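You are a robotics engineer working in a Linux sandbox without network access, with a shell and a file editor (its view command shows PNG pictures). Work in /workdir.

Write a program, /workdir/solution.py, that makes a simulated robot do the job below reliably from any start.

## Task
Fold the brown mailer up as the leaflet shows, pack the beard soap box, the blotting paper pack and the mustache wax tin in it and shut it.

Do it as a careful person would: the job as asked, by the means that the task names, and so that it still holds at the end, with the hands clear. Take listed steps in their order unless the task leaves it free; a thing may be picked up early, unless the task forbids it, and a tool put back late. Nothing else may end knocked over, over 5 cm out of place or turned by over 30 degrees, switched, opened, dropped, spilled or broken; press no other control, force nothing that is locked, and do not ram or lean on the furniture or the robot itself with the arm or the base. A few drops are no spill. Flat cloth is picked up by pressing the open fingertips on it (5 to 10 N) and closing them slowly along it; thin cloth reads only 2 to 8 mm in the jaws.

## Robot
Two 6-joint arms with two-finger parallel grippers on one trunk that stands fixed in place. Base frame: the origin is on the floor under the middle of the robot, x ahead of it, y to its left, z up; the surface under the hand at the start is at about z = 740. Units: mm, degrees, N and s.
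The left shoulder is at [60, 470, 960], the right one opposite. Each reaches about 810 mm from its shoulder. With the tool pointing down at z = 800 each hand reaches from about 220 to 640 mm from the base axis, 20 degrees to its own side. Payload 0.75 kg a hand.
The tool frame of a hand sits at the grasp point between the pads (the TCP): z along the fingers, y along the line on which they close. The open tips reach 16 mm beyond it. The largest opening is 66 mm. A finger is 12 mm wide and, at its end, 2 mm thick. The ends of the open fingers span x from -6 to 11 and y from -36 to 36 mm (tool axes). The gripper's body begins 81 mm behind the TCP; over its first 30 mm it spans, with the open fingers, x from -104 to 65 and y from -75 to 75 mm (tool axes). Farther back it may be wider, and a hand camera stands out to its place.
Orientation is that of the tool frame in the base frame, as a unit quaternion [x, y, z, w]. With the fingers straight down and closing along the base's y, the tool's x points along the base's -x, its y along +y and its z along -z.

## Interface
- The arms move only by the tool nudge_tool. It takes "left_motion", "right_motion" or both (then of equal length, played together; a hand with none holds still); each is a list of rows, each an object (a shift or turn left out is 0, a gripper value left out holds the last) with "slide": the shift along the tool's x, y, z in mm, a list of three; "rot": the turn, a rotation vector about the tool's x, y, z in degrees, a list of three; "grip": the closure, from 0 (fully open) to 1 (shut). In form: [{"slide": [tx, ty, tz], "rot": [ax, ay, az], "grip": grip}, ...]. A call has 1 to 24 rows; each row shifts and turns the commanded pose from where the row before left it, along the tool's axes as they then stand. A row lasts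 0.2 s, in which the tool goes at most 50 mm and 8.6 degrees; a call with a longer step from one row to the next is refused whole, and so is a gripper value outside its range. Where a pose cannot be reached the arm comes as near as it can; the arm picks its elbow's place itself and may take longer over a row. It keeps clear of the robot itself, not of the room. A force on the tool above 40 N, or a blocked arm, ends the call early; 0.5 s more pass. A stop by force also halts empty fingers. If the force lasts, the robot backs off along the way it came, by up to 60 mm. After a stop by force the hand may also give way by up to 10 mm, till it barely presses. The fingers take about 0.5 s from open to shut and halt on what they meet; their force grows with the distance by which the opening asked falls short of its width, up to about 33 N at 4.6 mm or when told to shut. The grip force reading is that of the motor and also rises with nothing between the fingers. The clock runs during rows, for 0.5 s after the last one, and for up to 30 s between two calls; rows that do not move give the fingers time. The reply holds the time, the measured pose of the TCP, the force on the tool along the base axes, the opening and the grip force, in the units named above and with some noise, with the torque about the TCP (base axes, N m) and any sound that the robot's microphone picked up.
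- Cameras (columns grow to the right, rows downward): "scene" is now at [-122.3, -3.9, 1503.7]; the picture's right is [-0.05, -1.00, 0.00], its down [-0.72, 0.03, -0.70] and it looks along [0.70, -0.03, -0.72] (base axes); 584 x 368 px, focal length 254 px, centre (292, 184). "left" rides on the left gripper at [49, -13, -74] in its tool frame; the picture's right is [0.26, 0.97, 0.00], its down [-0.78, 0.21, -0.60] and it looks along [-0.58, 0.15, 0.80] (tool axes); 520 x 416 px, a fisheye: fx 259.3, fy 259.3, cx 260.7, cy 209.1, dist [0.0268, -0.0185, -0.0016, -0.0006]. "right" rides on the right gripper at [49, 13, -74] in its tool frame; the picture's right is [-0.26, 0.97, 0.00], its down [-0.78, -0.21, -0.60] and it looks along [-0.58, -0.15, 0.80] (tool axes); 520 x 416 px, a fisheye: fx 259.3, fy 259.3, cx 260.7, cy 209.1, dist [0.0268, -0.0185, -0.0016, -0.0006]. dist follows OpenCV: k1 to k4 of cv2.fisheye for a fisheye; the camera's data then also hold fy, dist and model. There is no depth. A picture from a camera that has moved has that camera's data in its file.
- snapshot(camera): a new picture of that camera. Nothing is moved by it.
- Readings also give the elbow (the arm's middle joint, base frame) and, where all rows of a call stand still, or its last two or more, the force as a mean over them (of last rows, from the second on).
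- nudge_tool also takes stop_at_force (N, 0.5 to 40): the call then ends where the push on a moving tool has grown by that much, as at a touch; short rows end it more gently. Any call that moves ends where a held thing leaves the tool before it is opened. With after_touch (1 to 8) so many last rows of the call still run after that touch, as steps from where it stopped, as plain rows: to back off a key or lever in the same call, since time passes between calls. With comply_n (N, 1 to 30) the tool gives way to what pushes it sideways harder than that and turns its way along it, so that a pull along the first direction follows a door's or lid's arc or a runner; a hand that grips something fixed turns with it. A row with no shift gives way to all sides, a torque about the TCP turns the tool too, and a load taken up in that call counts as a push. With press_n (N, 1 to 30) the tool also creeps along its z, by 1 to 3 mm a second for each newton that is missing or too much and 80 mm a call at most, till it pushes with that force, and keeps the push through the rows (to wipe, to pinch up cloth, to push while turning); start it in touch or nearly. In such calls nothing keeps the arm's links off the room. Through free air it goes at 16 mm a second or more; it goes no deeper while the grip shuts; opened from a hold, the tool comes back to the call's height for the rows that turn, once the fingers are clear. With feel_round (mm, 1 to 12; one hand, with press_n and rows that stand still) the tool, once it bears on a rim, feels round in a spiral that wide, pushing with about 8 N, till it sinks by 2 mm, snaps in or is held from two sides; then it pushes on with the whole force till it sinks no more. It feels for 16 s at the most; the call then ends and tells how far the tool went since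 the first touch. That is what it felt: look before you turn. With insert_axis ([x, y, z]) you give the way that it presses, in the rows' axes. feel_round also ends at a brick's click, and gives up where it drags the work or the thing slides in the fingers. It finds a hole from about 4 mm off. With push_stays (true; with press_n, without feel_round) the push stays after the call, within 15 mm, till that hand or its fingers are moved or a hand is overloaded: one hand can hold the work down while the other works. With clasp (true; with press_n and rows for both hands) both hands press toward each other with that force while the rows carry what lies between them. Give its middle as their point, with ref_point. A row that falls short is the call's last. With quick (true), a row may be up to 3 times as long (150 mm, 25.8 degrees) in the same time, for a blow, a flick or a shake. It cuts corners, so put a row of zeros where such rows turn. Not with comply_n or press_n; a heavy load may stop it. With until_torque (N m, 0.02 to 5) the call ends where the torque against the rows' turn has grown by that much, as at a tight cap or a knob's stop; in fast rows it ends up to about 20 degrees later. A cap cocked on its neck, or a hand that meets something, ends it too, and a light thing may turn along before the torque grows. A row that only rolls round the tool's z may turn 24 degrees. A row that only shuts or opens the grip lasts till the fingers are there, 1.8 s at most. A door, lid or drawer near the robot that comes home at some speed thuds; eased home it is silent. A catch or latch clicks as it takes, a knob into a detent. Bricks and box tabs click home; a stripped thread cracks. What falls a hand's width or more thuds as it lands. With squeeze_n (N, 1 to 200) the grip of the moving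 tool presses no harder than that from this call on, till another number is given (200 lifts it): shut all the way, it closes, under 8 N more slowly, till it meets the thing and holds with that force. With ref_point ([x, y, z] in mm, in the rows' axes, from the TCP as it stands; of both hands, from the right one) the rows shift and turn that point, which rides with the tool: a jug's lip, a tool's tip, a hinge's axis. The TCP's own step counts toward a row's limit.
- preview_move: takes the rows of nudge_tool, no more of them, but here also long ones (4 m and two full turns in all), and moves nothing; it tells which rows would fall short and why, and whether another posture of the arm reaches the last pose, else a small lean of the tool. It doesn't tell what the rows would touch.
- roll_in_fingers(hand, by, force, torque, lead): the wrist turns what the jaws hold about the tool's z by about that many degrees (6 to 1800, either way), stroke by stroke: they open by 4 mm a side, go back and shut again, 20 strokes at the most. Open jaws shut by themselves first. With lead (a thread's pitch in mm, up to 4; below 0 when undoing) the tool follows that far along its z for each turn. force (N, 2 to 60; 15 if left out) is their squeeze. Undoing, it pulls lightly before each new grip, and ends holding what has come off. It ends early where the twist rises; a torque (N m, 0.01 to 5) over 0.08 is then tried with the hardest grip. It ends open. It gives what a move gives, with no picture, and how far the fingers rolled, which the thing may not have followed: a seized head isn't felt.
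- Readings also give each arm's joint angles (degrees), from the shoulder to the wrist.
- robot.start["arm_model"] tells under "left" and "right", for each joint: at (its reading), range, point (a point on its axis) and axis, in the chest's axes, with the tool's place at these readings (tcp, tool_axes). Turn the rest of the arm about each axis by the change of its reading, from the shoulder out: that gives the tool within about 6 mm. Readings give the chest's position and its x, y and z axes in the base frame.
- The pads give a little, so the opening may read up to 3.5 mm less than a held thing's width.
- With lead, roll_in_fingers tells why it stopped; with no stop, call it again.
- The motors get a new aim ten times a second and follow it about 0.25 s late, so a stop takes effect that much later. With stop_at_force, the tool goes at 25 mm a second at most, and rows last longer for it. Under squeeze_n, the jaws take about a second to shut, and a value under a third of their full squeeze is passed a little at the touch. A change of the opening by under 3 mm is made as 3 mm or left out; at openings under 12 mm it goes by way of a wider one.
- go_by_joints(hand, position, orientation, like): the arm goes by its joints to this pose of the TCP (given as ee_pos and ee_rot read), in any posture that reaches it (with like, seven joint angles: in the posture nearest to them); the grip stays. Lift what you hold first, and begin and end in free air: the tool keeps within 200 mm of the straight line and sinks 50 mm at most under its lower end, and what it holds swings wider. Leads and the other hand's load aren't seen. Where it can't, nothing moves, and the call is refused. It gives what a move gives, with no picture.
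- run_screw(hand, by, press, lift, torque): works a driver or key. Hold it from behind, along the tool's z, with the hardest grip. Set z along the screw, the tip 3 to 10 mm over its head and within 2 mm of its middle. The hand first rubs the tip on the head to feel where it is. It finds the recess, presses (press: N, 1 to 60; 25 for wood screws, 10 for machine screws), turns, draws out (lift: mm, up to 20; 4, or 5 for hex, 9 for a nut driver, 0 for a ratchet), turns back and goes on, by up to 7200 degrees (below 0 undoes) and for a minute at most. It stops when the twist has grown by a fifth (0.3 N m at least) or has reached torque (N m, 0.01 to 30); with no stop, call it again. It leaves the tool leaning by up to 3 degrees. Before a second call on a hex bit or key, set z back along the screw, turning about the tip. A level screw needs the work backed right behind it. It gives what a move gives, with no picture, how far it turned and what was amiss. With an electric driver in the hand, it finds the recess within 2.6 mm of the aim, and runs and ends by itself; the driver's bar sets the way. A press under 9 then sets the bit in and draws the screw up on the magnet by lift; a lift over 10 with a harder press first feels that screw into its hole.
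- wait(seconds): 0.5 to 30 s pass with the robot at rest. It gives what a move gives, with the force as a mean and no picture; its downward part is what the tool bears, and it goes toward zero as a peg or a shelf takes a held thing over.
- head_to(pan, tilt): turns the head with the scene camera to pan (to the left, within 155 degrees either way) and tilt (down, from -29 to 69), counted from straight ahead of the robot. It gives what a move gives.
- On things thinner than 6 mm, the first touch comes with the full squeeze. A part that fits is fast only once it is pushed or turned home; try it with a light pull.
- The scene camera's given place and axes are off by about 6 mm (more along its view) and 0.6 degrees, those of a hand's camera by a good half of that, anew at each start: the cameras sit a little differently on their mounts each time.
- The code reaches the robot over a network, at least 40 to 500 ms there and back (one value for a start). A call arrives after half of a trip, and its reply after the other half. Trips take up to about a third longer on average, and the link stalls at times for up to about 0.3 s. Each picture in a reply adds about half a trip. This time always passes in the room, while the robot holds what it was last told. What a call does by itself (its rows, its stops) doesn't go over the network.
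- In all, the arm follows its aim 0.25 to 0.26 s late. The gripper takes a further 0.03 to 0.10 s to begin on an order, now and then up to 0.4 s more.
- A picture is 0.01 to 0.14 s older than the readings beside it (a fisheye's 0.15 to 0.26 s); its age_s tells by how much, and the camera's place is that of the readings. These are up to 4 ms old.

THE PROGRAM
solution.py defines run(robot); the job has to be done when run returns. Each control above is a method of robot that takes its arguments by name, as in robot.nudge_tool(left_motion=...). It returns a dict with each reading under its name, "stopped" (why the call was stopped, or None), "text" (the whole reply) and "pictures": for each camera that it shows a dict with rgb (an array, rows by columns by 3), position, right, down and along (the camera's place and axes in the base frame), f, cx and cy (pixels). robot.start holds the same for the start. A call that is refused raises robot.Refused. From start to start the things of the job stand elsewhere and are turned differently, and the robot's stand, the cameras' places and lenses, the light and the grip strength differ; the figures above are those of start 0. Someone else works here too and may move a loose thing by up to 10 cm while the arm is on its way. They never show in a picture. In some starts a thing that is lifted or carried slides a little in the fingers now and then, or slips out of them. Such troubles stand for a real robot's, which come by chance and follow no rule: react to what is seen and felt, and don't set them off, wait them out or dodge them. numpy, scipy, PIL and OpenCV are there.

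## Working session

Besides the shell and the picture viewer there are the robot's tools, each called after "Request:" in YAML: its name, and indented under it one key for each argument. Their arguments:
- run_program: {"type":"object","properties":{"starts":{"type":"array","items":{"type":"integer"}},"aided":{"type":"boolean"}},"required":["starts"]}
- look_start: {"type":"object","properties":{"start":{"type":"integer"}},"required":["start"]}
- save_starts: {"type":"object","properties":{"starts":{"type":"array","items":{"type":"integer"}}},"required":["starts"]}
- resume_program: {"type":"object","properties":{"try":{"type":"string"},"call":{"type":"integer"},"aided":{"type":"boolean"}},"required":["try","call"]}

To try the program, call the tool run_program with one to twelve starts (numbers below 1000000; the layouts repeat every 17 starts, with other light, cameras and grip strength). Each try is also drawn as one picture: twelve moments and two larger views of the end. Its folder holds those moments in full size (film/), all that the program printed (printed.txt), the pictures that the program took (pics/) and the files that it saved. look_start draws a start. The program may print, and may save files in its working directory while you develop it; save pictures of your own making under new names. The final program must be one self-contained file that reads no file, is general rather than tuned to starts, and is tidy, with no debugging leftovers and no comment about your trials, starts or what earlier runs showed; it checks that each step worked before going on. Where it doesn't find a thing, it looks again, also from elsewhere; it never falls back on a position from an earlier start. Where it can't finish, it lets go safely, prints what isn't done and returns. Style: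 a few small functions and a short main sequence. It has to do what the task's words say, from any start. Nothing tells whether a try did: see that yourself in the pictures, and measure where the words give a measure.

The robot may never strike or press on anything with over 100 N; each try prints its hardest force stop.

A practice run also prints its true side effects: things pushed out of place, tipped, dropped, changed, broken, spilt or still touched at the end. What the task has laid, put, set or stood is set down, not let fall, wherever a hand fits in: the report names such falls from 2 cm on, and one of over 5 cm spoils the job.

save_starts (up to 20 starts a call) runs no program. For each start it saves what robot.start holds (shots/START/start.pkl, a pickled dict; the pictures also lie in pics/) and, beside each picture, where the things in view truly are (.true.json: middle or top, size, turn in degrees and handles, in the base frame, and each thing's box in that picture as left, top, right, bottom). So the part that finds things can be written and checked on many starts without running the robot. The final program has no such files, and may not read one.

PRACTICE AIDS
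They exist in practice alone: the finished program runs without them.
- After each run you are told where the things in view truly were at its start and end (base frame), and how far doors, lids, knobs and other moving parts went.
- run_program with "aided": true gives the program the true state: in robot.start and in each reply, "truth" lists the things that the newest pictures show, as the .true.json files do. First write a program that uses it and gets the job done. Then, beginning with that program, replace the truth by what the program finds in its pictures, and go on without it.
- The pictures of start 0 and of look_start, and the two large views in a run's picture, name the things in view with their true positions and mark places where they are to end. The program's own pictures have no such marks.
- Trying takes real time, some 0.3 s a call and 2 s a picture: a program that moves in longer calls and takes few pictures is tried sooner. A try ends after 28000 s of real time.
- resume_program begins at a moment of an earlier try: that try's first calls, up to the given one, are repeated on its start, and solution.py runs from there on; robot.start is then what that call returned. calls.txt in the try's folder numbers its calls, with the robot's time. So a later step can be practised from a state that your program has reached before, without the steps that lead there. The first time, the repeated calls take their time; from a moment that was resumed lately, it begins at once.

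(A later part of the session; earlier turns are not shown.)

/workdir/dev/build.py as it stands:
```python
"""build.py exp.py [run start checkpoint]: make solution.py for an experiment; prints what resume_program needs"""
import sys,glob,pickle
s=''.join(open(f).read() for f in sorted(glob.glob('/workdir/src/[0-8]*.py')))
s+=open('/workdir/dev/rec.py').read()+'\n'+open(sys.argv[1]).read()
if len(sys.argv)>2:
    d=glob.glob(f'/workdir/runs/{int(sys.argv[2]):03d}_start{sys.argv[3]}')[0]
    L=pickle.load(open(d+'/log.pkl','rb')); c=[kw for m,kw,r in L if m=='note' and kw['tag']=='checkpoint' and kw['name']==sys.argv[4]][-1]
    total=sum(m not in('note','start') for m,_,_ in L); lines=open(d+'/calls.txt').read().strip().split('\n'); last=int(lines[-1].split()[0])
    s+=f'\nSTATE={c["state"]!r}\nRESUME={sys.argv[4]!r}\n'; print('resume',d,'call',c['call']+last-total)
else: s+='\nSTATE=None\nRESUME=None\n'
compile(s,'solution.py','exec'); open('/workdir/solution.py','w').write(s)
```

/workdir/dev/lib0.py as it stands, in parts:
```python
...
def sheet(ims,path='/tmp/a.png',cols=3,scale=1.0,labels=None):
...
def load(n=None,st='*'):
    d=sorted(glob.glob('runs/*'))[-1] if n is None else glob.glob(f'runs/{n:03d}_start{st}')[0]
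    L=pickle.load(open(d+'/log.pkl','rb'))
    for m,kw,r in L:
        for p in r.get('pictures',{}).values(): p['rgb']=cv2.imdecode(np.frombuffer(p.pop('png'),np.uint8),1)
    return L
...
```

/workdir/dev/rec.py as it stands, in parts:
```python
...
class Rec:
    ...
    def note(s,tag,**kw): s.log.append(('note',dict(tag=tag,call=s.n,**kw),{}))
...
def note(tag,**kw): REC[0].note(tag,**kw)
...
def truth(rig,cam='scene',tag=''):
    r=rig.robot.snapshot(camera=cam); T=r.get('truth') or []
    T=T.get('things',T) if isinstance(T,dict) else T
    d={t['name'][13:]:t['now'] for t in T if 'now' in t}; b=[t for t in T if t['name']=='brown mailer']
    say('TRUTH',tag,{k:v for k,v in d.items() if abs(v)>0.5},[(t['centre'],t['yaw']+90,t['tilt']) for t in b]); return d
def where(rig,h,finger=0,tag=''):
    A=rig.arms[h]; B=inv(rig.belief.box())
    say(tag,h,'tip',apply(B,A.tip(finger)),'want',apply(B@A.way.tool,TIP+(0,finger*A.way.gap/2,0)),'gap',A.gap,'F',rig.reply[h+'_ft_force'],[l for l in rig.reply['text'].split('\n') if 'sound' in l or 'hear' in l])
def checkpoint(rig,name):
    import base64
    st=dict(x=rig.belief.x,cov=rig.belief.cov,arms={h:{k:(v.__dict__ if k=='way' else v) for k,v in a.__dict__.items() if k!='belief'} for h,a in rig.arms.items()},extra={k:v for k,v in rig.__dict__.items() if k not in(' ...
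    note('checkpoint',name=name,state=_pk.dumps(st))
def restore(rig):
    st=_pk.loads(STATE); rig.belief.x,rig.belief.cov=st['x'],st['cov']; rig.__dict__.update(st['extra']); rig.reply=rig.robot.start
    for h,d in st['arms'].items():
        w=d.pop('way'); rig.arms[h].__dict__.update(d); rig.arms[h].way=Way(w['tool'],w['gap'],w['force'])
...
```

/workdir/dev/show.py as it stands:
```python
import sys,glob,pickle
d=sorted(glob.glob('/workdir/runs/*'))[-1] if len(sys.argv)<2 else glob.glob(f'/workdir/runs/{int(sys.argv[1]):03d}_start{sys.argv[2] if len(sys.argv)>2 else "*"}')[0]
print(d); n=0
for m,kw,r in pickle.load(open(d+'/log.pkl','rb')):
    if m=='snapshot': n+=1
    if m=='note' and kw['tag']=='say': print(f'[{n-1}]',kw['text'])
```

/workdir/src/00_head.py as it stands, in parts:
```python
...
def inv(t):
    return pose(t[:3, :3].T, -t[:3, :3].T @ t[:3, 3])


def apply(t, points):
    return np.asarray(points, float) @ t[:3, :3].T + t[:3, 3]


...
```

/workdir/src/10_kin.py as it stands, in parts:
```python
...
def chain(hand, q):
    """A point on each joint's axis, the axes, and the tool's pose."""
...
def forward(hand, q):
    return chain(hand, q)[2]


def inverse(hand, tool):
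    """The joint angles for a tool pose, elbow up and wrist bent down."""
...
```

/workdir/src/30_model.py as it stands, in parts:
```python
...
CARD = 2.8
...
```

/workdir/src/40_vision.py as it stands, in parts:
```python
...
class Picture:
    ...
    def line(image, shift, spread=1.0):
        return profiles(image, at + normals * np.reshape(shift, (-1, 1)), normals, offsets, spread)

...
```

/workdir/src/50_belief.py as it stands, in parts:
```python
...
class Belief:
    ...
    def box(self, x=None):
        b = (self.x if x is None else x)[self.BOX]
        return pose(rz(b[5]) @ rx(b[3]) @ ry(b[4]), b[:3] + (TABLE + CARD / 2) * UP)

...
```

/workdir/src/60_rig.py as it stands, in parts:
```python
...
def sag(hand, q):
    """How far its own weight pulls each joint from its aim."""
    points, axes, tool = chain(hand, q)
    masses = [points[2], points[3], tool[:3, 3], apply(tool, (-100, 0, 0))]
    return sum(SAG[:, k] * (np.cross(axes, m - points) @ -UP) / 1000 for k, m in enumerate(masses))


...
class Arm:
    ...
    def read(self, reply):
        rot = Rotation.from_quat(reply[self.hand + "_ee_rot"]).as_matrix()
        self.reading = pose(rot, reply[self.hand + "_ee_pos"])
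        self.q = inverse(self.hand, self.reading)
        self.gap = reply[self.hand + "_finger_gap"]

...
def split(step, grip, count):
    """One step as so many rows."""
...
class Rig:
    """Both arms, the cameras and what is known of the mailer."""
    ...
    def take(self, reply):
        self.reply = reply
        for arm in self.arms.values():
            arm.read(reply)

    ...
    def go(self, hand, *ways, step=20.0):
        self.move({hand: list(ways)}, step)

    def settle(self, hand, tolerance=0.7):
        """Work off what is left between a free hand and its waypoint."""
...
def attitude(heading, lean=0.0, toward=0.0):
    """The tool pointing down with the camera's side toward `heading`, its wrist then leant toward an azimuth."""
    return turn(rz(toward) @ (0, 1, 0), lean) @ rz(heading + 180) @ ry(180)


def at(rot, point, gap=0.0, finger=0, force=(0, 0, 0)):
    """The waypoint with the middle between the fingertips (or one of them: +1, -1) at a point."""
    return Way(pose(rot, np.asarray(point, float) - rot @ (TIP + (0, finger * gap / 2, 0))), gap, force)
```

```bash
cd /workdir; python dev/show.py; ls runs/006_start15 runs/006_start15/film; tail -5 runs/006_start15/calls.txt; cat dev/lib0.py | head -60; cat shots/15/pics/000_scene.true.json | head -c 5000
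```

```text
/workdir/runs/006_start15
[8] [  0.5   0.1  -0.4  -2.2   0.9  -1.5  -0.2  -0.   -0.    1.   -0.4   0.5  -0.6  -0.1   0.1  -0.    0.1  -0.    0.2   0.3  -0.2   0.1   0.   -0.   -0.5   2.   -0.3  -0.1
   0.2   0.   -2.6  -0.4  -0.2  -0.5   0.2  -0.    0.4  -2.   -3.6   0.3   0.2  -0.1   0.    0.1   0.   -0.   -0.   -0.  317.8  -5.6  -0.   -0.   -0.    4.   -0.    0.
   0.    0.   -0.   -0.   -0.    0.    0.    0.   -0.   -0.   -0.    0.    0.    0. ]
[8]  right tip [ -0.  -19.6   7.9] want [  0.  -20.    8.6] gap 0.0 F [-2.0, -3.0, 1.7] []
[8]  right tip [ -0.1 -19.9   8.5] want [  0.  -20.    8.6] gap 0.0 F [2.0, 2.8, -2.3] []
[8]  right tip [  1.1 -19.3   2.6] want [  0.  -20.    1.6] gap 0.0 F [-2.1, -2.0, 3.4] []
[8]  right tip [  1.4 -18.8   2.6] want [  0.  -20.    1.6] gap 0.0 F [-2.1, -0.6, 6.1] []
[8]  right tip [  1.5 -18.8   2.5] want [  0.  -20.    1.6] gap 0.0 F [-1.0, 1.0, 8.7] []
[8]  right tip [  1.5 -18.8   2.3] want [  0.  -20.    1.6] gap 0.0 F [-1.5, 0.1, 15.5] []
[8]  left tip [ -0.1 241.5   4. ] want [  0.  240.    6.6] gap 66.0 F [-1.1, 0.3, 2.2] []
[8]  left tip [ -0.7 240.1   6.8] want [  0.  240.    6.6] gap 66.0 F [1.3, -0.7, -2.8] []
[8]  left tip [  0.6 239.5   1. ] want [  0.  237.   -1.4] gap 64.2 F [-8.4, 13.3, 24.5] []
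runs/006_start15:
calls.txt
film
film.png
log.pkl
pics
printed.txt
solution.py

runs/006_start15/film:
00_0s.png
01_5s.png
02_5s.png
03_14s.png
04_21s.png
05_29s.png
06_29s.png
07_37s.png
08_42s.png
09_48s.png
10_54s.png
11_57s.png
27 48.9 s nudge_tool
28 52.5 s nudge_tool
29 53.7 s nudge_tool
30 55.3 s nudge_tool
31 56.7 s nudge_tool
import numpy as np, pickle, json, cv2
from scipy.spatial.transform import Rotation as Rot
def ray(p,u,v):
    x=(u-p['cx'])/p['f']; y=(v-p['cy'])/p.get('fy',p['f'])
    if p.get('model')=='fisheye':
        x,y=cv2.fisheye.undistortPoints(np.array([[[x,y]]],float),np.eye(3),np.array(p['dist'],float))[0,0]
    return np.array(p['along'])+x*np.array(p['right'])+y*np.array(p['down'])
def hit(p,u,v,z=740):
    r=ray(p,u,v); o=np.array(p['position']); return o+r*(z-o[2])/r[2]
def sheet(ims,path='/tmp/a.png',cols=3,scale=1.0,labels=None):
    ims=[cv2.resize(i,None,fx=scale,fy=scale,interpolation=cv2.INTER_CUBIC if scale>1 else cv2.INTER_AREA) for i in ims]
    H=max(i.shape[0] for i in ims); W=max(i.shape[1] for i in ims)
    rows=(len(ims)+cols-1)//cols
    m=np.zeros((H*rows,W*cols,3),np.uint8)
    for j,i in enumerate(ims):
        i=np.ascontiguousarray(i).copy()
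        cv2.putText(i,str(labels[j] if labels else j),(5,18),0,0.55,(255,0,0),2)
        m[(j//cols)*H:(j//cols)*H+i.shape[0],(j%cols)*W:(j%cols)*W+i.shape[1]]=i
    cv2.imwrite(path,m[:,:,::-1])
def campose(p):
    R=np.array([p['right'],p['down'],p['along']]).T
    U,_,V=np.linalg.svd(R)
    T=np.eye(4); T[:3,:3]=U@V; T[:3,3]=p['position']; return T
def proj(p,Pc):
    if p.get('model')=='fisheye':
        r=np.hypot(Pc[...,0],Pc[...,1])+1e-9; th=np.arctan2(r,Pc[...,2]); k=p['dist']; t2=th*th
        d=th*(1+t2*(k[0]+t2*(k[1]+t2*(k[2]+t2*k[3]))))/r
    else: d=1/np.maximum(Pc[...,2],1e-6)
    return np.stack([p['cx']+p['f']*d*Pc[...,0],p['cy']+p.get('fy',p['f'])*d*Pc[...,1]],-1)
def mframe(x,y,yaw,z=740):
    T=np.eye(4); T[:3,:3]=Rot.from_euler('z',yaw+90,degrees=True).as_matrix(); T[:3,3]=[x,y,z]; return T
def rectify(p,Tmc,z=3,s=2,U=(-140,300),V=(-245,245)):
    u=np.arange(U[1],U[0],-1/s); v=np.arange(V[1],V[0],-1/s)
    uu,vv=np.meshgrid(u,v,indexing='ij')
    P=np.stack([uu,vv,np.full_like(uu,z)],-1)
    Pc=(P-Tmc[:3,3])@Tmc[:3,:3]
    px=proj(p,Pc).astype(np.float32)
    return cv2.remap(p['rgb'],px[...,0],px[...,1],cv2.INTER_CUBIC)
def grid(im,s=2,U=(-140,300),V=(-245,245),step=50):
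    im=im.copy()
    for u in range(-100,301,step):
        for v in range(-200,201,step):
            cv2.drawMarker(im,(int((V[1]-v)*s),int((U[1]-u)*s)),(255,0,0),cv2.MARKER_CROSS,7)
    return im
import glob
def load(n=None,st='*'):
    d=sorted(glob.glob('runs/*'))[-1] if n is None else glob.glob(f'runs/{n:03d}_start{st}')[0]
    L=pickle.load(open(d+'/log.pkl','rb'))
    for m,kw,r in L:
        for p in r.get('pictures',{}).values(): p['rgb']=cv2.imdecode(np.frombuffer(p.pop('png'),np.uint8),1)
    return L
def pics(L,cam=None): return [p for m,kw,r in L if m=='snapshot' for c,p in r['pictures'].items() if cam in(None,c)]
np.set_printoptions(precision=2,suppress=True,linewidth=170)
{"time_s": 0.0, "things": [{"name": "brown mailer", "centre": [318.0, -7.0, 741.0], "size": [186.0, 113.0, 3.0], "yaw": -86.0, "tilt": 0, "foot_top_z": [740.0, 743.0], "box": [234, 184, 298, 225]}, {"name": "beard soap box", "centre": [407.0, 363.0, 750.0], "size": [66.0, 42.0, 20.0], "yaw": -117.0, "tilt": 0, "foot_top_z": [740.0, 760.0], "box": [134, 187, 161, 205]}, {"name": "brown mailer inside", "top": [322.0, -7.0, 743.0], "size": [142.0, 86.0], "yaw": -86.0}, {"name": "blotting paper pack", "centre": [553.0, 312.0, 749.0], "size": [62.0, 38.0, 18.0], "yaw": 105.0, "tilt": 0, "foot_top_z": [740.0, 758.0], "box": [157, 152, 178, 167]}, {"name": "mustache wax tin", "centre": [384.0, -289.0, 749.0], "size": [41.0, 42.0, 19.0], "yaw": -163.0, "tilt": 0, "foot_top_z": [740.0, 759.0], "box": [338, 168, 351, 180]}, {"name": "brown mailer left inner wall", "centre": [305.0, 186.0, 741.0], "handles": [[303.0, 210.0, 741.0]], "moves": "turns", "axis": [1.0, 0.07, 0.0], "pivot": [307.0, 155.0, 741.0], "now": 0.0, "shut_open": [90.0, 0.0], "box": [192, 200, 215, 233]}, {"name": "brown mailer left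 wall top", "centre": [307.0, 152.0, 741.0], "moves": "turns", "axis": [1.0, 0.07, 0.0], "pivot": [307.0, 149.0, 741.0], "now": 0.0, "shut_open": [90.0, 0.0], "box": [212, 200, 217, 230]}, {"name": "brown mailer right front ear", "centre": [239.0, -128.0, 741.0], "handles": [[244.0, -147.0, 741.0]], "moves": "turns", "axis": [-1.0, -0.07, 0.0], "pivot": [235.0, -103.0, 741.0], "now": -0.0, "shut_open": [90.0, 0.0], "box": [297, 210, 317, 226]}, {"name": "brown mailer right outer wall", "centre": [326.0, -132.0, 741.0], "moves": "turns", "axis": [-1.0, -0.07, 0.0], "pivot": [324.0, -100.0, 741.0], "now": -0.0, "shut_open": [90.0, 0.0], "box": [289, 180, 317, 213]}, {"name": "brown mailer left back ear", "centre": [397.0, 113.0, 741.0], "handles": [[391.0, 132.0, 741.0]], "moves": "turns", "axis": [1.0, 0.07, 0.0], "pivot": [400.0, 88.0, 741.0], "now": 0.0, "shut_open": [90.0, 0.0], "box": [218, 180, 235, 197]}, {"name": "brown mailer front wall", "centre": [230.0, -13.0, 741.0], "moves": "turns", "axis": [-0.07, 1.0, 0.0], "pivot": [261.0, -11.0, 741.0], "now": 0.0, "shut_open": [90.0, 0.0], "box": [239, 213, 300, 236]}, {"name": "brown mailer left outer wall", "centre": [309.0, 117.0, 741.0], "moves": "turns", "axis": [1.0, 0.07, 0.0], "pivot": [312.0, 86.0, 741.0], "now": -0.0, "shut_open": [90.0, 0.0], "box": [214, 195, 239, 231]}, {"name": "brown mailer right wall top", "centre": [328.0, -167.0, 741.0], "moves": "turns", "axis": [-1.0, -0.07, 0.0], "pivot": [328.0, -163.0, 741.0], "now": 0.0, "shut_open": [90.0, 0.0], "box": [308, 181, 319, 208]}, {"name": "brown mailer right inner wall", "centre": [331.0, -201.0, 741.0], "handles": [[332.0, -224.0, 741.0]], "moves": "turns", "axis": [-1.0, -0.07, 0.0], "pivot": [329.0, -170.0, 741.0], "now": 0.0, "shut_open": [90.0,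 0.0], "box": [309, 178, 336, 207]}, {"name": "brown mailer right back ear", "centre": [412.0, -116.0, 741.0], "handles": [[409.0, -136.0, 741.0]], "moves": "turns", "axis": [-1.0, -0.07, 0.0], "pivot": [412.0, -91.0, 741.0], "now": 0.0, "shut_open": [90.0, 0.0], "box": [284, 169, 303, 183]}, {"name": "brown mailer left lid wing", "centre": [485.0, 109.0, 741.0], "handles": [[495.0, 133.0, 741.0]], "moves": "turns", "axis": [1.0, 0.07, 0.0], "pivot": [485.0, 86.0, 741.0], "now": 0.0, "shut_open": [90.0, 0.0], "box": [217, 157, 235, 179]}]}
```

```bash
cd /workdir; cat runs/006_start15/printed.txt | tail -20; python -c "
exec(open('dev/lib.py').read())
L=load(6,15)
for m,kw,r in L[-8:]:
    if m!='note': print(m,r.get('text'))
"; ls start0 start0/pics
```

```text
left 0.8562992125984252
right 0.8844221105527639
right 0.8166089965397924
right 0.874031007751938
Traceback (most recent call last):
  File "solution.py", line 754, in run
    try: main(r)
         ~~~~^^^
  File "solution.py", line 769, in main
    rig.go('left',at(sc,P(0,v,0),66,fg,(0,0,-2)),step=3); where(rig,'left',fg); truth(rig,'left')
    ~~~~~~^^^^^^^^^^^^^^^^^^^^^^^^^^^^^^^^^^^^^^^^^^^^^^
  File "solution.py", line 637, in go
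    self.move({hand: list(ways)}, step)
    ~~~~~~~~~^^^^^^^^^^^^^^^^^^^^^^^^^^
  File "solution.py", line 730, in _move
    try: _mv(s,paths,*a,**k)
         ~~~^^^^^^^^^^^^^^^^
  File "solution.py", line 628, in move
    raise Unfinished(f"a move was stopped: {self.reply['stopped']}")
<run_path>.Unfinished: a move was stopped: stopped in row 3 (left hand): the force on the tool passed its limit at 46 N (the readings are from after the stop); the commanded pose is now the measured one
nudge_tool time: 55.3
left_ee_pos: [312.5, 229.5, 775.6]
left_ee_rot: [-0.076, 0.912, -0.403, 0.016]
left_ft_force: [-8.4, 13.3, 24.5]
left_torque: [0.61, 0.25, -0.02]
left_finger_gap: 64.2
left_grip_force: 0.1
left_joint angles: [21.8, 26.3, 0.0, 140.9, 106.9, 42.6, -70.8]
left_elbow: [233.0, 401.1, 1202.9]
right_ee_pos: [321.2, -33.4, 756.0]
right_ee_rot: [-0.063, 0.966, 0.25, -0.003]
right_ft_force: [-0.6, 1.4, 12.9]
right_torque: [0.09, 0.11, -0.03]
right_finger_gap: 0.0
right_grip_force: 18.8
right_joint angles: [51.7, 39.0, 0.0, 99.7, 46.6, 26.9, 4.6]
right_elbow: [205.8, -286.0, 1155.9]
left joints allow a turn about the tool's z of: [100.0, -240.0]
chest position: [-0.6, -0.1, 960.1]
chest axes: [[1.0, 0.0, 0.0005], [0.0, 1.0, -0.0001], [-0.0005, 0.0001, 1.0]]
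head pan, tilt: [0.0, 55.1]
nudge_tool time: 56.7
left_ee_pos: [313.6, 229.4, 776.3]
left_ee_rot: [-0.09, 0.91, -0.405, 0.012]
left_ft_force: [-1.8, 1.9, 7.1]
left_torque: [0.25, 0.07, 0.08]
left_finger_gap: 65.1
left_grip_force: 0.1
left_joint angles: [21.8, 26.2, 0.0, 140.9, 107.2, 42.7, -69.3]
left_elbow: [233.0, 401.1, 1202.9]
right_ee_pos: [321.1, -33.3, 756.1]
right_ee_rot: [-0.062, 0.966, 0.251, -0.004]
right_ft_force: [-0.4, -2.1, 6.5]
right_torque: [0.02, 0.0, 0.02]
right_finger_gap: 0.0
right_grip_force: 18.5
right_joint angles: [51.7, 39.0, 0.0, 99.6, 46.9, 27.0, 4.5]
right_elbow: [205.8, -286.0, 1155.9]
left joints allow a turn about the tool's z of: [100.0, -240.0]
chest position: [-0.3, -0.3, 960.1]
chest axes: [[1.0, -0.0001, 0.0002], [0.0001, 1.0, 0.0001], [-0.0002, -0.0001, 1.0]]
head pan, tilt: [0.0, 55.1]
stops so far: 1, the hardest at 46 N
stopped in row 3 (left hand): the force on the tool passed its limit at 46 N (the readings are from after the stop); the commanded pose is now the measured one
start0:
pics

start0/pics:
000_left.json
000_left.png
000_right.json
000_right.png
000_scene.json
000_scene.png
```

View /workdir/runs/006_start15/film/11_57s.png

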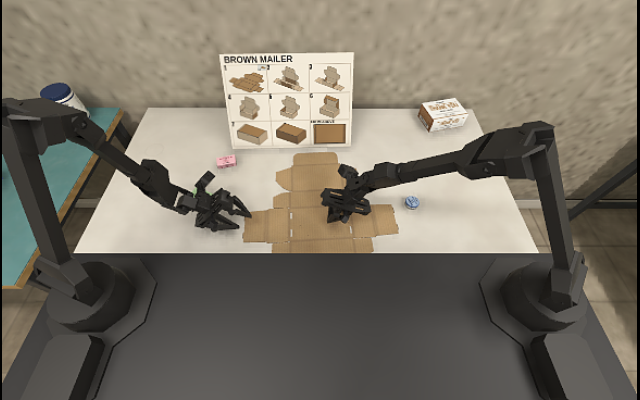

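```bash
cd /workdir; cat > /tmp/st.py <<'E'
exec(open('dev/lib.py').read())
rows=[]
for d in sorted(glob.glob('runs/00[56]*')):
    L=pickle.load(open(d+'/log.pkl','rb')); last=None
    for m,kw,r in L:
        if m=='nudge_tool': last=r
        if m=='note' and kw['tag']=='moved' and not last['stopped']:
            h=kw['h']; P,A,T=chain(h,kw['q'])
            tau=np.cross(A,T[:3,3]-P)@np.array(last[h+'_ft_force'])/1000+A@np.array(last[h+'_torque'])
            lag=kw['qc']-kw['q']; rows.append((*tau,*(lag+sag(h,kw['q'])),*kw['heading']))
            if '006' in d: print(h[0],'lag',lag+sag(h,kw['q']),'tau',tau,'miss',kw['qd']-kw['q'])
R=np.array(rows)
for j in range(6):
    a=np.polyfit(R[:,6+j],R[:,j],1); print(j,-a[0]*57.3,a[1],np.std(R[:,j]-np.polyval(a,R[:,6+j])))
E
python /tmp/st.py
```

```text
l lag [ 0.01  0.59 -0.17  0.37 -0.52 -0.08] tau [ 0.32  0.05  1.   -0.04  0.73 -0.03] miss [-0.12 -0.26  0.32  0.23 -0.32 -0.3 ]
l lag [-0.2   0.62  0.5   0.48  0.21 -0.66] tau [ 0.57 -0.58 -0.25  0.07  0.16 -0.03] miss [-0.07 -0.23  0.03  0.34  0.01 -0.44]
l lag [-0.07  0.72 -0.24 -0.06  0.16  0.05] tau [ 0.6   0.89  1.45 -0.15  1.03  0.01] miss [ 0.06 -0.13  0.24 -0.2  -0.04 -0.17]
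l lag [-0.12 -0.3   0.49 -0.25  0.23  0.02] tau [-0.11  0.14 -0.52 -0.05 -0.48 -0.02] miss [ 0.01  0.55  0.01 -0.11  0.03 -0.2 ]
r lag [-0.13  0.69 -0.3   0.51 -0.22 -0.15] tau [ 0.29  0.34  1.18 -0.06  0.7  -0.02] miss [-0.26 -0.16  0.18  0.36 -0.02 -0.37]
r lag [-0.11  0.62  0.48 -0.11  0.16  0.11] tau [-0.48 -0.42 -0.7   0.   -0.36 -0.05] miss [ 0.02 -0.23 -0.   -0.25 -0.04  0.33]
r lag [-0.3   1.07 -0.85  0.19  0.37 -0.05] tau [ 0.46  0.54  0.9  -0.06  0.65 -0.02] miss [-0.17  0.22 -0.37  0.05  0.17 -0.27]
r lag [-0.1  -0.44  0.37 -0.18  0.26  0.18] tau [-0.07 -0.18 -1.05  0.02 -0.65 -0.02] miss [ 0.03  0.42 -0.11 -0.04  0.06 -0.04]
r lag [ 0.06  0.75 -0.47  0.05 -0.02  0.1 ] tau [ 0.14 -0.08  1.03 -0.16  0.55 -0.02] miss [-0.07 -0.1   0.01 -0.09  0.18  0.32]
r lag [-0.19 -0.96 -0.26  0.03  0.29 -0.11] tau [ 0.26  1.05  0.3  -0.05  0.02 -0.03] miss [-0.04 -0.07  0.21  0.21  0.02 -0.46]
r lag [-0.14 -0.96  0.55 -0.18  0.25  0.1 ] tau [-0.18  0.46 -0.76  0.1  -0.51  0.03] miss [ 0.04 -0.03 -0.03 -0.36 -0.04  0.37]
r lag [-0.16  0.8  -0.23  0.29 -0.11 -0.25] tau [ 0.5  -1.09  0.27 -0.02  0.55 -0.07] miss [0.02 0.04 0.16 0.1  0.01 0.02]
r lag [-0.2   1.07  0.12 -0.37 -0.05 -0.22] tau [ 0.69 -2.79 -1.01  0.33  0.3   0.05] miss [-0.02 -0.03  0.3   0.25  0.02  0.08]
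r lag [-0.24  1.38  0.38 -0.85  0.01 -0.34] tau [ 0.69 -4.41 -2.4   0.58  0.14  0.06] miss [-0.06 -0.04  0.36  0.59  0.05 -0.02]
r lag [-0.36  1.8   0.86 -0.81 -0.01 -0.83] tau [ 0.65 -7.68 -3.87  0.81  0.11  0.06] miss [-0.18 -0.06  0.57  1.71 -0.02 -0.48]
l lag [ 0.19  0.49 -0.36  0.4   0.53 -0.1 ] tau [ 0.2  -0.49  0.18 -0.1   0.26 -0.02] miss [ 0.06 -0.36  0.12  0.26  0.33  0.12]
l lag [ 0.24 -0.99  0.36  0.11  0.22  0.23] tau [-0.13  0.67 -0.2   0.06 -0.43 -0.01] miss [ 0.07  0.   -0.16 -0.21 -0.21 -0.03]
l lag [ 0.92  1.23 -0.77  0.2  -0.72 -0.38] tau [-1.32 -5.13  2.53 -0.66  1.44  0.11] miss [ 0.74  0.38 -0.4   0.23 -0.28 -0.63]
0 79.68027184055079 0.10196446215117458 0.30266520895266674
1 111.30694011134922 -0.15710649290671547 1.7183090400773657
2 140.9100002837002 -0.03995934980850797 0.8180550757728597
3 32.22128643454053 0.029109716316137898 0.20811180838552815
4 66.51605658271544 0.30113528062002065 0.4388441149754937
5 3.78813758628712 -0.009829776099260206 0.04058069010262406
```

```bash
cd /workdir; cat > dev/e2.py <<'E'
def raw(rig,h,qc,rows=2):
    A=rig.arms[h]; c=forward(h,qc); st=inv(A.command)@c; A.command=c
    g=float(np.clip(1-A.way.gap/66,0,1))
    rig.take(rig.robot.nudge_tool(**{h+'_motion':split(st,g,1)+split(np.eye(4),g,rows)}))
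    r=rig.reply; P,Ax,T=chain(h,A.q)
    tau=np.cross(Ax,T[:3,3]-P)@np.array(r[h+'_ft_force'])/1000+Ax@np.array(r[h+'_torque'])
    note('raw',h=h,qc=qc.copy(),q=A.q.copy(),tau=tau,F=r[h+'_ft_force'],qr=r[h+'_joint angles'],stopped=r['stopped'])
    return np.array(r[h+'_ft_force'])
def main(robot):
    rig=Rig(robot); restore(rig); B=rig.belief.box()
    Rb=B[:3,:3]; P=lambda u,v,z: apply(B,(u,v,z-CARD/2))
    hold=Rb@attitude(180,30,-90); h='right'; A=rig.arms[h]
    rig.go(h,at(hold,P(0,-20,40)))
    q0=inverse(h,A.command)
    for d in np.r_[np.arange(0,2.1,.2),np.arange(1.8,-2.1,-.2),np.arange(-1.8,.1,.2)]: raw(rig,h,q0+d)
    note('part',name='contact')
    rig.go(h,at(hold,P(0,-20,10)),at(hold,P(0,-20,3),force=(0,0,-8)),step=4)
    q0=inverse(h,A.command)
    for j,amp in enumerate((2,1.2,1.5,2.5,1.5,3)):
        for d in (.25,.5,.75,1,.75,.5,.25,0,-.25,-.5,-.75,-1,-.5,0):
            q=q0.copy(); q[j]+=d*amp; raw(rig,h,q)
    rig.go(h,at(hold,P(0,-20,40)))
E
python dev/build.py dev/e2.py 6 15 cal
```

```text
resume /workdir/runs/006_start15 call 20
```

Request:
resume_program:
  try: "006_start15"
  call: 20
  aided: true

```text
start 15: the program ran to its end; ended at 217 s after 128 calls; force stops 0; side effects: none; picture: runs/007_start15/film.png
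truly, at the start (base frame, mm): brown mailer middle [318.0, -7.0, 741.0], turned -86.0 degrees; beard soap box middle [407.0, 363.0, 750.0], turned -117.0 degrees; brown mailer inside top [322.0, -7.0, 743.0], turned -86.0 degrees; blotting paper pack middle [553.0, 312.0, 749.0], turned 105.0 degrees; mustache wax tin middle [384.0, -289.0, 749.0], turned -163.0 degrees; brown mailer left inner wall middle [305.0, 186.0, 741.0], turned to 0.0 degrees (shut 90.0, open 0.0); brown mailer left wall top middle [307.0, 152.0, 741.0], turned to 0.0 degrees (shut 90.0, open 0.0); brown mailer right front ear middle [239.0, -128.0, 741.0], turned to -0.0 degrees (shut 90.0, open 0.0); brown mailer right outer wall middle [326.0, -132.0, 741.0], turned to -0.0 degrees (shut 90.0, open 0.0); brown mailer left back ear middle [397.0, 113.0, 741.0], turned to 0.0 degrees (shut 90.0, open 0.0); brown mailer front wall middle [230.0, -13.0, 741.0], turned to 0.0 degrees (shut 90.0, open 0.0); brown mailer left outer wall middle [309.0, 117.0, 741.0], turned to -0.0 degrees (shut 90.0, open 0.0); brown mailer right wall top middle [328.0, -167.0, 741.0], turned to 0.0 degrees (shut 90.0, open 0.0); brown mailer right inner wall middle [331.0, -201.0, 741.0], turned to 0.0 degrees (shut 90.0, open 0.0); brown mailer right back ear middle [412.0, -116.0, 741.0], turned to 0.0 degrees (shut 90.0, open 0.0); brown mailer left lid wing middle [485.0, 109.0, 741.0], turned to 0.0 degrees (shut 90.0, open 0.0)
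truly, at the end (base frame, mm): brown mailer middle [318.0, -7.0, 742.0], turned -86.0 degrees; beard soap box middle [407.0, 363.0, 750.0], turned -117.0 degrees; brown mailer inside top [322.0, -7.0, 743.0], turned -86.0 degrees; blotting paper pack middle [553.0, 312.0, 749.0], turned 105.0 degrees; mustache wax tin middle [384.0, -289.0, 749.0], turned -163.0 degrees; brown mailer front wall middle [230.0, -13.0, 742.0], turned to 0.1 degrees (shut 90.0, open 0.0); brown mailer back wall middle [406.0, -2.0, 742.0], turned to 0.0 degrees (shut 90.0, open 0.0); brown mailer right outer wall middle [326.0, -132.0, 742.0], turned to 0.0 degrees (shut 90.0, open 0.0); brown mailer right front ear middle [239.0, -128.0, 742.0], turned to 0.0 degrees (shut 90.0, open 0.0); brown mailer right back ear middle [412.0, -116.0, 742.0], turned to 0.0 degrees (shut 90.0, open 0.0); brown mailer right wall top middle [328.0, -167.0, 742.0], turned to -0.0 degrees (shut 90.0, open 0.0); brown mailer left outer wall middle [309.0, 117.0, 742.0], turned to -0.0 degrees (shut 90.0, open 0.0); brown mailer right inner wall middle [331.0, -201.0, 742.0], turned to -0.0 degrees (shut 90.0, open 0.0); brown mailer left front ear middle [224.0, 102.0, 742.0], turned to 0.0 degrees (shut 90.0, open 0.0); brown mailer left back ear middle [397.0, 113.0, 742.0], turned to 0.0 degrees (shut 90.0, open 0.0); brown mailer lid middle [492.0, 4.0, 742.0], turned to 0.0 degrees (shut 90.0, open 0.0)
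truly, parts that move: brown mailer left inner wall turns from 90 (shut) to 0 (open) degrees: 0 at the start, 0 to 0 on the way, 0 at the end; brown mailer left wall top turns from 90 (shut) to 0 (open) degrees: 0 at the start, 0 to 0 on the way, 0 at the end; brown mailer right front ear turns from 90 (shut) to 0 (open) degrees: -0 at the start, -0 to -0 on the way, 0 at the end; brown mailer right outer wall turns from 90 (shut) to 0 (open) degrees: -0 at the start, -0 to 0.1 on the way, 0 at the end; brown mailer left back ear turns from 90 (shut) to 0 (open) degrees: 0 at the start, 0 to 0 on the way, 0 at the end; brown mailer front wall turns from 90 (shut) to 0 (open) degrees: 0 at the start, 0 to 0.1 on the way, 0.1 at the end; brown mailer left outer wall turns from 90 (shut) to 0 (open) degrees: -0 at the start, -0 to -0 on the way, -0 at the end; brown mailer right wall top turns from 90 (shut) to 0 (open) degrees: 0 at the start, 0 to 0 on the way, -0 at the end
```

```bash
cd /workdir; cat >> dev/lib.py <<'E'
def plot(series,path='/tmp/a.png',cols=3,size=(420,300)):
    """series: list of (title,[(x,y),...])"""
    ims=[]
    for title,cs in series:
        im=np.full((size[1],size[0],3),255,np.uint8); X=np.concatenate([c[0] for c in cs]); Y=np.concatenate([c[1] for c in cs])
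        x0,x1,y0,y1=X.min(),X.max()+1e-9,Y.min(),Y.max()+1e-9
        f=lambda x,y:(int(45+(x-x0)/(x1-x0)*(size[0]-60)),int(size[1]-25-(y-y0)/(y1-y0)*(size[1]-55)))
        for t in np.linspace(0,1,5):
            x,y=x0+t*(x1-x0),y0+t*(y1-y0); cv2.line(im,f(x,y0),f(x,y1),(225,225,225)); cv2.line(im,f(x0,y),f(x1,y),(225,225,225))
            cv2.putText(im,f'{x:.3g}',(f(x,y0)[0]-15,size[1]-8),0,.35,(0,0,0)); cv2.putText(im,f'{y:.3g}',(2,f(x0,y)[1]),0,.35,(0,0,0))
        for (x,y),col in zip(cs,[(0,0,200),(200,0,0),(0,150,0),(200,120,0),(150,0,150),(0,150,150)]*3):
            pts=[f(a,b) for a,b in zip(x,y)]; cv2.polylines(im,[np.array(pts)],False,col,1,cv2.LINE_AA)
            for p in pts: cv2.circle(im,p,2,col,-1)
        ims.append(im)
    sheet(ims,path,cols,labels=[s[0] for s in series])
E
cat > /tmp/st.py <<'E'
exec(open('dev/lib.py').read())
L=load(7,15); R=[kw for m,kw,r in L if m=='note' and kw['tag']=='raw']
qc,q,tau=[np.array([r[k] for r in R]) for k in('qc','q','tau')]
n=41; S=[]
lag=np.array([c-a+sag('right',a) for c,a in zip(qc,q)])
for j in range(6): S.append((f'q{j} vs cmd free',[(qc[:n,j]-qc[0,j],q[:n,j]-qc[0,j])]))
for j in range(6): S.append((f'tau{j} vs lag',[(lag[:n,j],tau[:n,j]),(lag[n:,j],tau[n:,j])]))
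plot(S)
E
python /tmp/st.py
```

```text
(no output)
```

View /tmp/a.png

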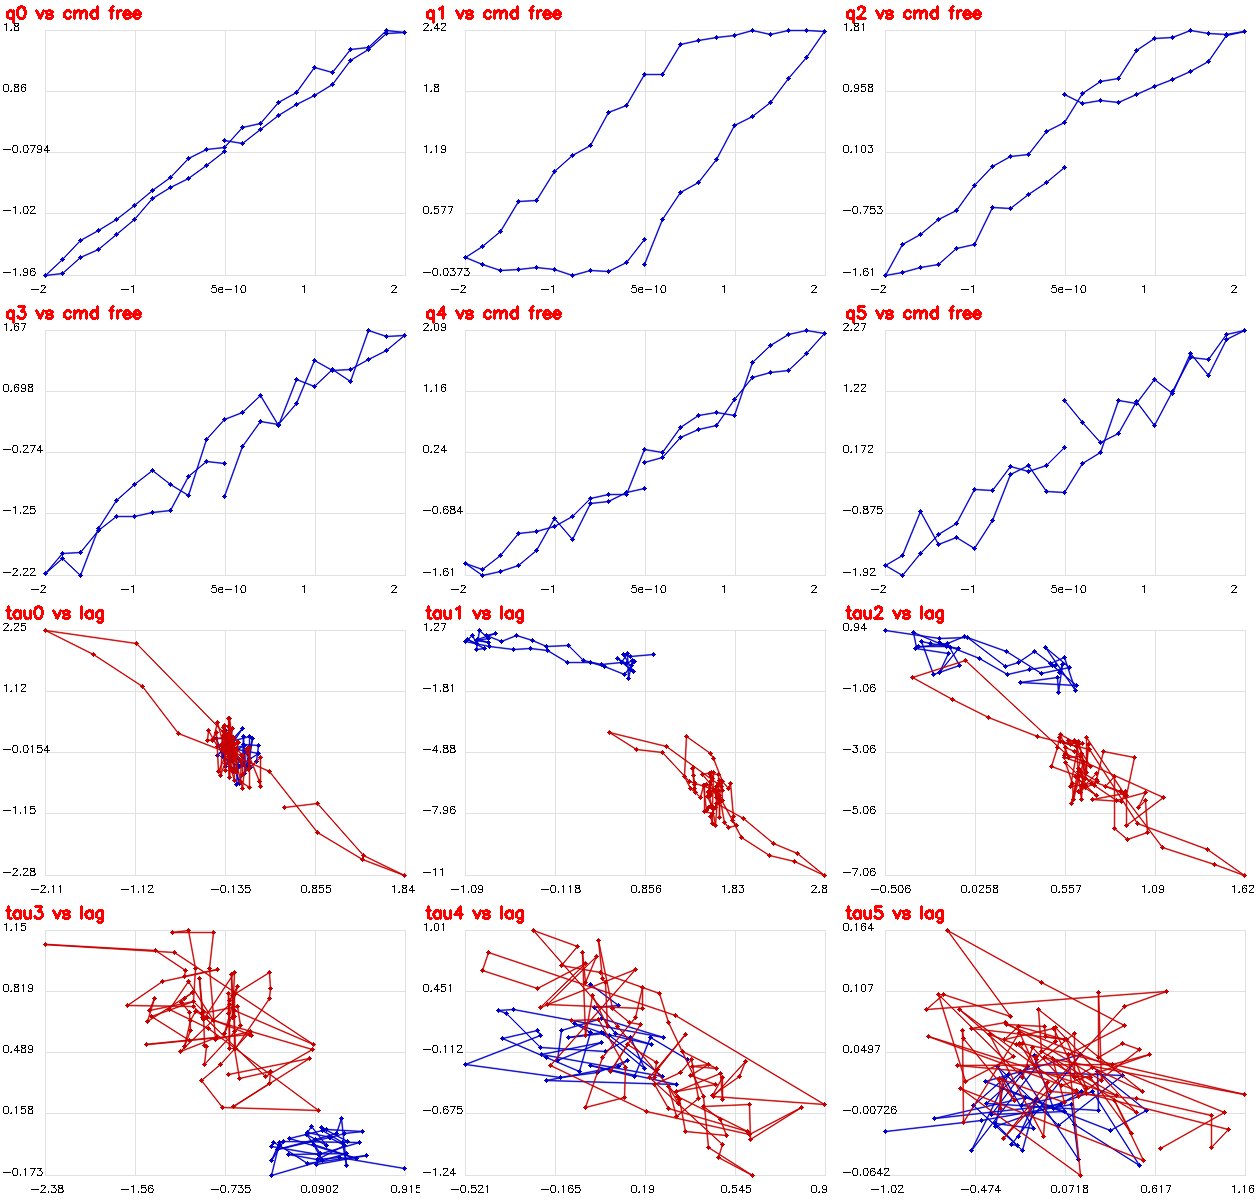

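```bash
cd /workdir; cat > /tmp/st.py <<'E'
exec(open('dev/lib.py').read())
L=load(7,15); R=[kw for m,kw,r in L if m=='note' and kw['tag']=='raw']
qc,q,tau,qr,F=[np.array([r[k] for r in R]) for k in('qc','q','tau','qr','F')]
qr=np.delete(qr,2,1)
print((qr-q).mean(0),(qr-q).std(0))
print('pos diff',np.array([forward('right',a)[:3,3]-forward('right',b)[:3,3] for a,b in zip(q,qr)]).std(0))
idle=[r for m,kw,r in L if m=='nudge_tool']
for k in('left_ee_pos','left_ee_rot','left_joint angles','left_ft_force','left_torque'): print(k,np.std([r[k] for r in idle],0)*100,idle[3][k])
n=41; S=[]
lag=np.array([c-a+sag('right',a) for c,a in zip(qc,qr)])
for j in range(6): S.append((f'q{j} vs cmd free',[(qc[:n,j]-qc[0,j],qr[:n,j]-qc[0,j])]))
for j in range(6): S.append((f'tau{j} vs lag',[(lag[:n,j],tau[:n,j]),(lag[n:,j],tau[n:,j]),(lag[n+14*j:n+14*j+14,j],tau[n+14*j:n+14*j+14,j])]))
plot(S)
E
python /tmp/st.py
```

```text
[-0.    0.03 -0.06 -0.05  0.08  0.01] [0.04 0.04 0.07 0.16 0.07 0.16]
pos diff [0.31 0.28 0.3 ]
left_ee_pos [10.38 30.42 48.  ] [350.6, 326.9, 1018.9]
left_ee_rot [0.01 0.04 0.   0.09] [-0.024, 1.0, -0.02, 0.001]
left_joint angles [ 0.   10.98  0.    3.56  4.84  3.77  0.  ] [25.0, -6.8, 0.0, 105.8, 2.0, 79.9, 27.4]
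left_ft_force [51.91 51.58 56.07] [1.4, -0.6, -0.5]
left_torque [2.14 1.81 1.96] [-0.07, -0.02, 0.02]
```

View /tmp/a.png

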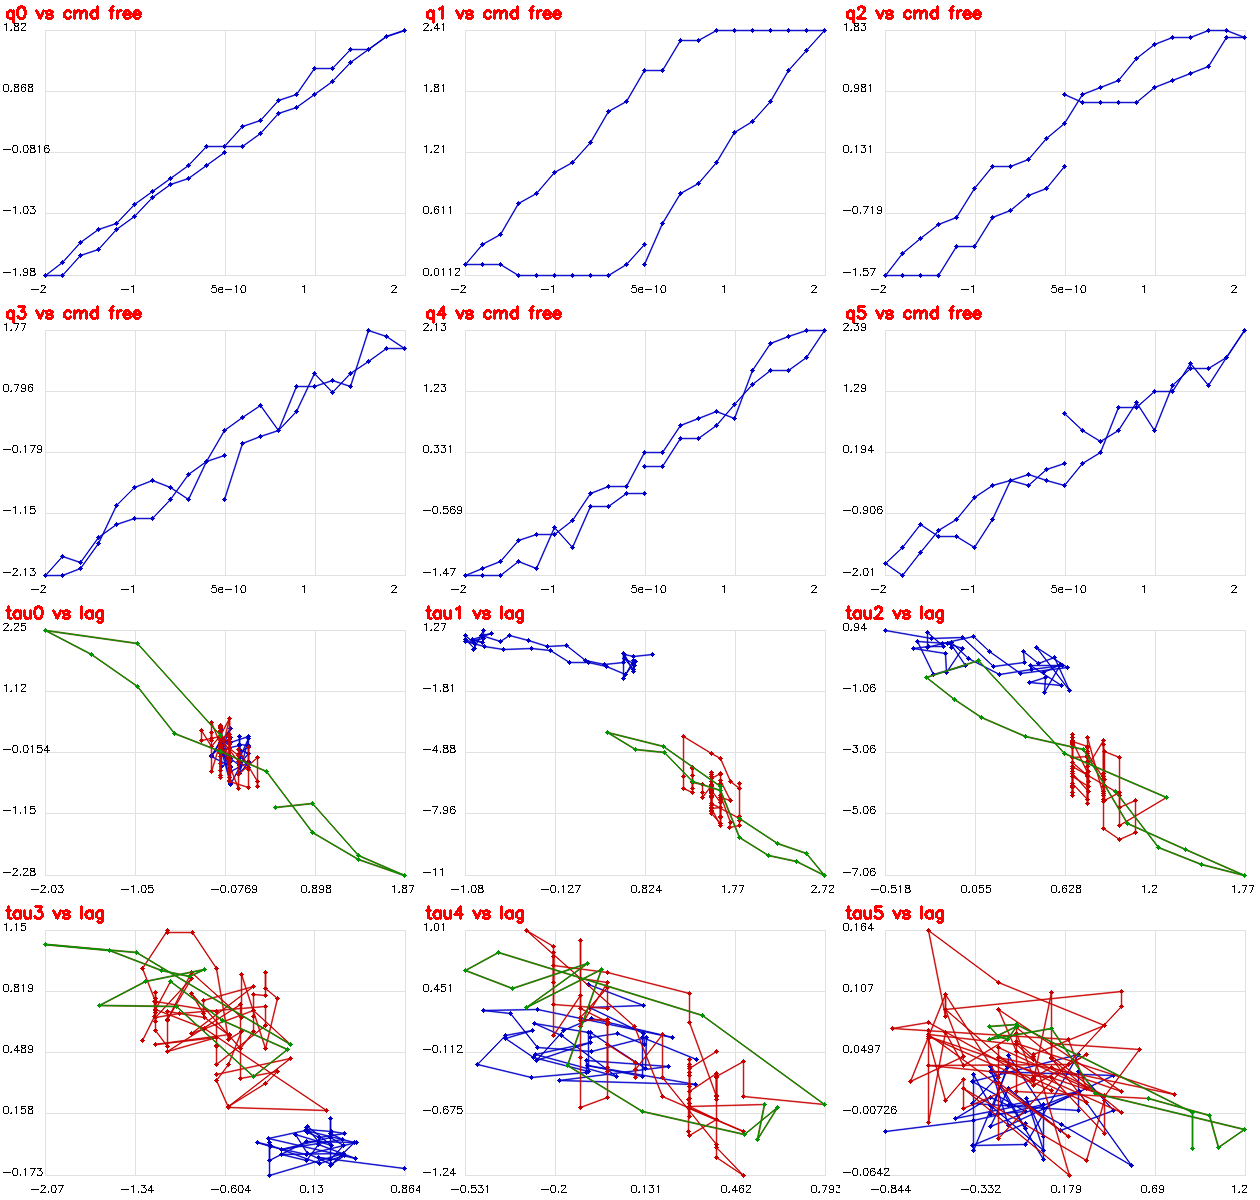

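```bash
cd /workdir; cat > dev/e3.py <<'E'
def main(robot):
    rig=Rig(robot); restore(rig); B=rig.belief.box()
    Rb=B[:3,:3]; P=lambda u,v,z: apply(B,(u,v,z-CARD/2))
    hold=Rb@attitude(180,30,-90)
    rig.go('right',at(hold,P(0,-20,60)),at(hold,P(0,-20,10)))
    rig.go('right',at(hold,P(0,-20,3),force=(0,0,-5)),step=4); where(rig,'right')
    sc=Rb@attitude(180,59,90); fg=1; h='left'
    rig.go(h,at(sc,P(0,245,60),66,fg),at(sc,P(0,245,10),66,fg)); rig.settle(h); where(rig,h,fg)
    z=6; v=240
    while True:
        rig.go(h,at(sc,P(0,v,z),66,fg)); where(rig,h,fg)
        if rig.reply[h+'_ft_force'][2]>5 or z<-2: break
        z-=0.6; v-=0.5
    z+=0.5
    checkpoint(rig,'down')
    for v in (232,229,226,223,220,216,210,204,198):
        rig.go(h,at(sc,P(0,v,z),66,fg),step=2); where(rig,h,fg)
        if v in(220,210,198): truth(rig,'left')
    checkpoint(rig,'under')
    for v,z in ((195,10),(190,30),(180,50)):
        rig.go(h,at(sc,P(0,v,z),66,fg),step=4); where(rig,h,fg); truth(rig,'left')
E
python dev/build.py dev/e3.py 6 15 cal
```

```text
resume /workdir/runs/006_start15 call 20
```

Request:
resume_program:
  try: "006_start15"
  call: 20
  aided: true

```text
start 15: the program ran to its end; ended at 75 s after 29 calls; force stops 0; side effects: worder box is still touched; worder box left inner is still touched; picture: runs/008_start15/film.png
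truly, at the start (base frame, mm): brown mailer middle [318.0, -7.0, 741.0], turned -86.0 degrees; beard soap box middle [407.0, 363.0, 750.0], turned -117.0 degrees; brown mailer inside top [322.0, -7.0, 743.0], turned -86.0 degrees; blotting paper pack middle [553.0, 312.0, 749.0], turned 105.0 degrees; mustache wax tin middle [384.0, -289.0, 749.0], turned -163.0 degrees; brown mailer left inner wall middle [305.0, 186.0, 741.0], turned to 0.0 degrees (shut 90.0, open 0.0); brown mailer left wall top middle [307.0, 152.0, 741.0], turned to 0.0 degrees (shut 90.0, open 0.0); brown mailer right front ear middle [239.0, -128.0, 741.0], turned to -0.0 degrees (shut 90.0, open 0.0); brown mailer right outer wall middle [326.0, -132.0, 741.0], turned to -0.0 degrees (shut 90.0, open 0.0); brown mailer left back ear middle [397.0, 113.0, 741.0], turned to 0.0 degrees (shut 90.0, open 0.0); brown mailer front wall middle [230.0, -13.0, 741.0], turned to 0.0 degrees (shut 90.0, open 0.0); brown mailer left outer wall middle [309.0, 117.0, 741.0], turned to -0.0 degrees (shut 90.0, open 0.0); brown mailer right wall top middle [328.0, -167.0, 741.0], turned to 0.0 degrees (shut 90.0, open 0.0); brown mailer right inner wall middle [331.0, -201.0, 741.0], turned to 0.0 degrees (shut 90.0, open 0.0); brown mailer right back ear middle [412.0, -116.0, 741.0], turned to 0.0 degrees (shut 90.0, open 0.0); brown mailer left lid wing middle [485.0, 109.0, 741.0], turned to 0.0 degrees (shut 90.0, open 0.0)
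truly, at the end (base frame, mm): brown mailer middle [324.0, -22.0, 741.0], turned -86.0 degrees; beard soap box middle [407.0, 363.0, 750.0], turned -117.0 degrees; brown mailer inside top [328.0, -21.0, 743.0], turned -86.0 degrees; blotting paper pack middle [553.0, 312.0, 749.0], turned 105.0 degrees; mustache wax tin middle [384.0, -289.0, 749.0], turned -163.0 degrees; brown mailer left inner wall middle [311.0, 160.0, 767.0], turned to 38.7 degrees (shut 90.0, open 0.0); brown mailer back wall middle [412.0, -15.0, 741.0], turned to 0.0 degrees (shut 90.0, open 0.0); brown mailer front wall middle [237.0, -28.0, 742.0], turned to 0.1 degrees (shut 90.0, open 0.0); brown mailer left wall top middle [313.0, 138.0, 742.0], turned to 12.9 degrees (shut 90.0, open 0.0); brown mailer right outer wall middle [333.0, -146.0, 742.0], turned to 0.1 degrees (shut 90.0, open 0.0); brown mailer left outer wall middle [315.0, 103.0, 741.0], turned to -0.0 degrees (shut 90.0, open 0.0); brown mailer right back ear middle [419.0, -130.0, 742.0], turned to 0.1 degrees (shut 90.0, open 0.0); brown mailer right front ear middle [246.0, -143.0, 742.0], turned to 0.0 degrees (shut 90.0, open 0.0); brown mailer left back ear middle [403.0, 99.0, 742.0], turned to 0.0 degrees (shut 90.0, open 0.0); brown mailer right wall top middle [336.0, -181.0, 742.0], turned to -0.0 degrees (shut 90.0, open 0.0); brown mailer left front ear middle [230.0, 87.0, 742.0], turned to 0.0 degrees (shut 90.0, open 0.0)
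truly, parts that move: brown mailer left inner wall turns from 90 (shut) to 0 (open) degrees: 0 at the start, -0.1 to 38.7 on the way, 38.7 at the end; brown mailer left wall top turns from 90 (shut) to 0 (open) degrees: 0 at the start, -0.1 to 12.9 on the way, 12.9 at the end; brown mailer right front ear turns from 90 (shut) to 0 (open) degrees: -0 at the start, -0 to -0 on the way, 0 at the end; brown mailer right outer wall turns from 90 (shut) to 0 (open) degrees: -0 at the start, -0 to 0.1 on the way, 0.1 at the end; brown mailer left back ear turns from 90 (shut) to 0 (open) degrees: 0 at the start, 0 to 0 on the way, 0 at the end; brown mailer front wall turns from 90 (shut) to 0 (open) degrees: 0 at the start, 0 to 0.1 on the way, 0.1 at the end; brown mailer left outer wall turns from 90 (shut) to 0 (open) degrees: -0 at the start, -0 to 0.1 on the way, -0 at the end; brown mailer right wall top turns from 90 (shut) to 0 (open) degrees: 0 at the start, 0 to 0 on the way, -0 at the end
```

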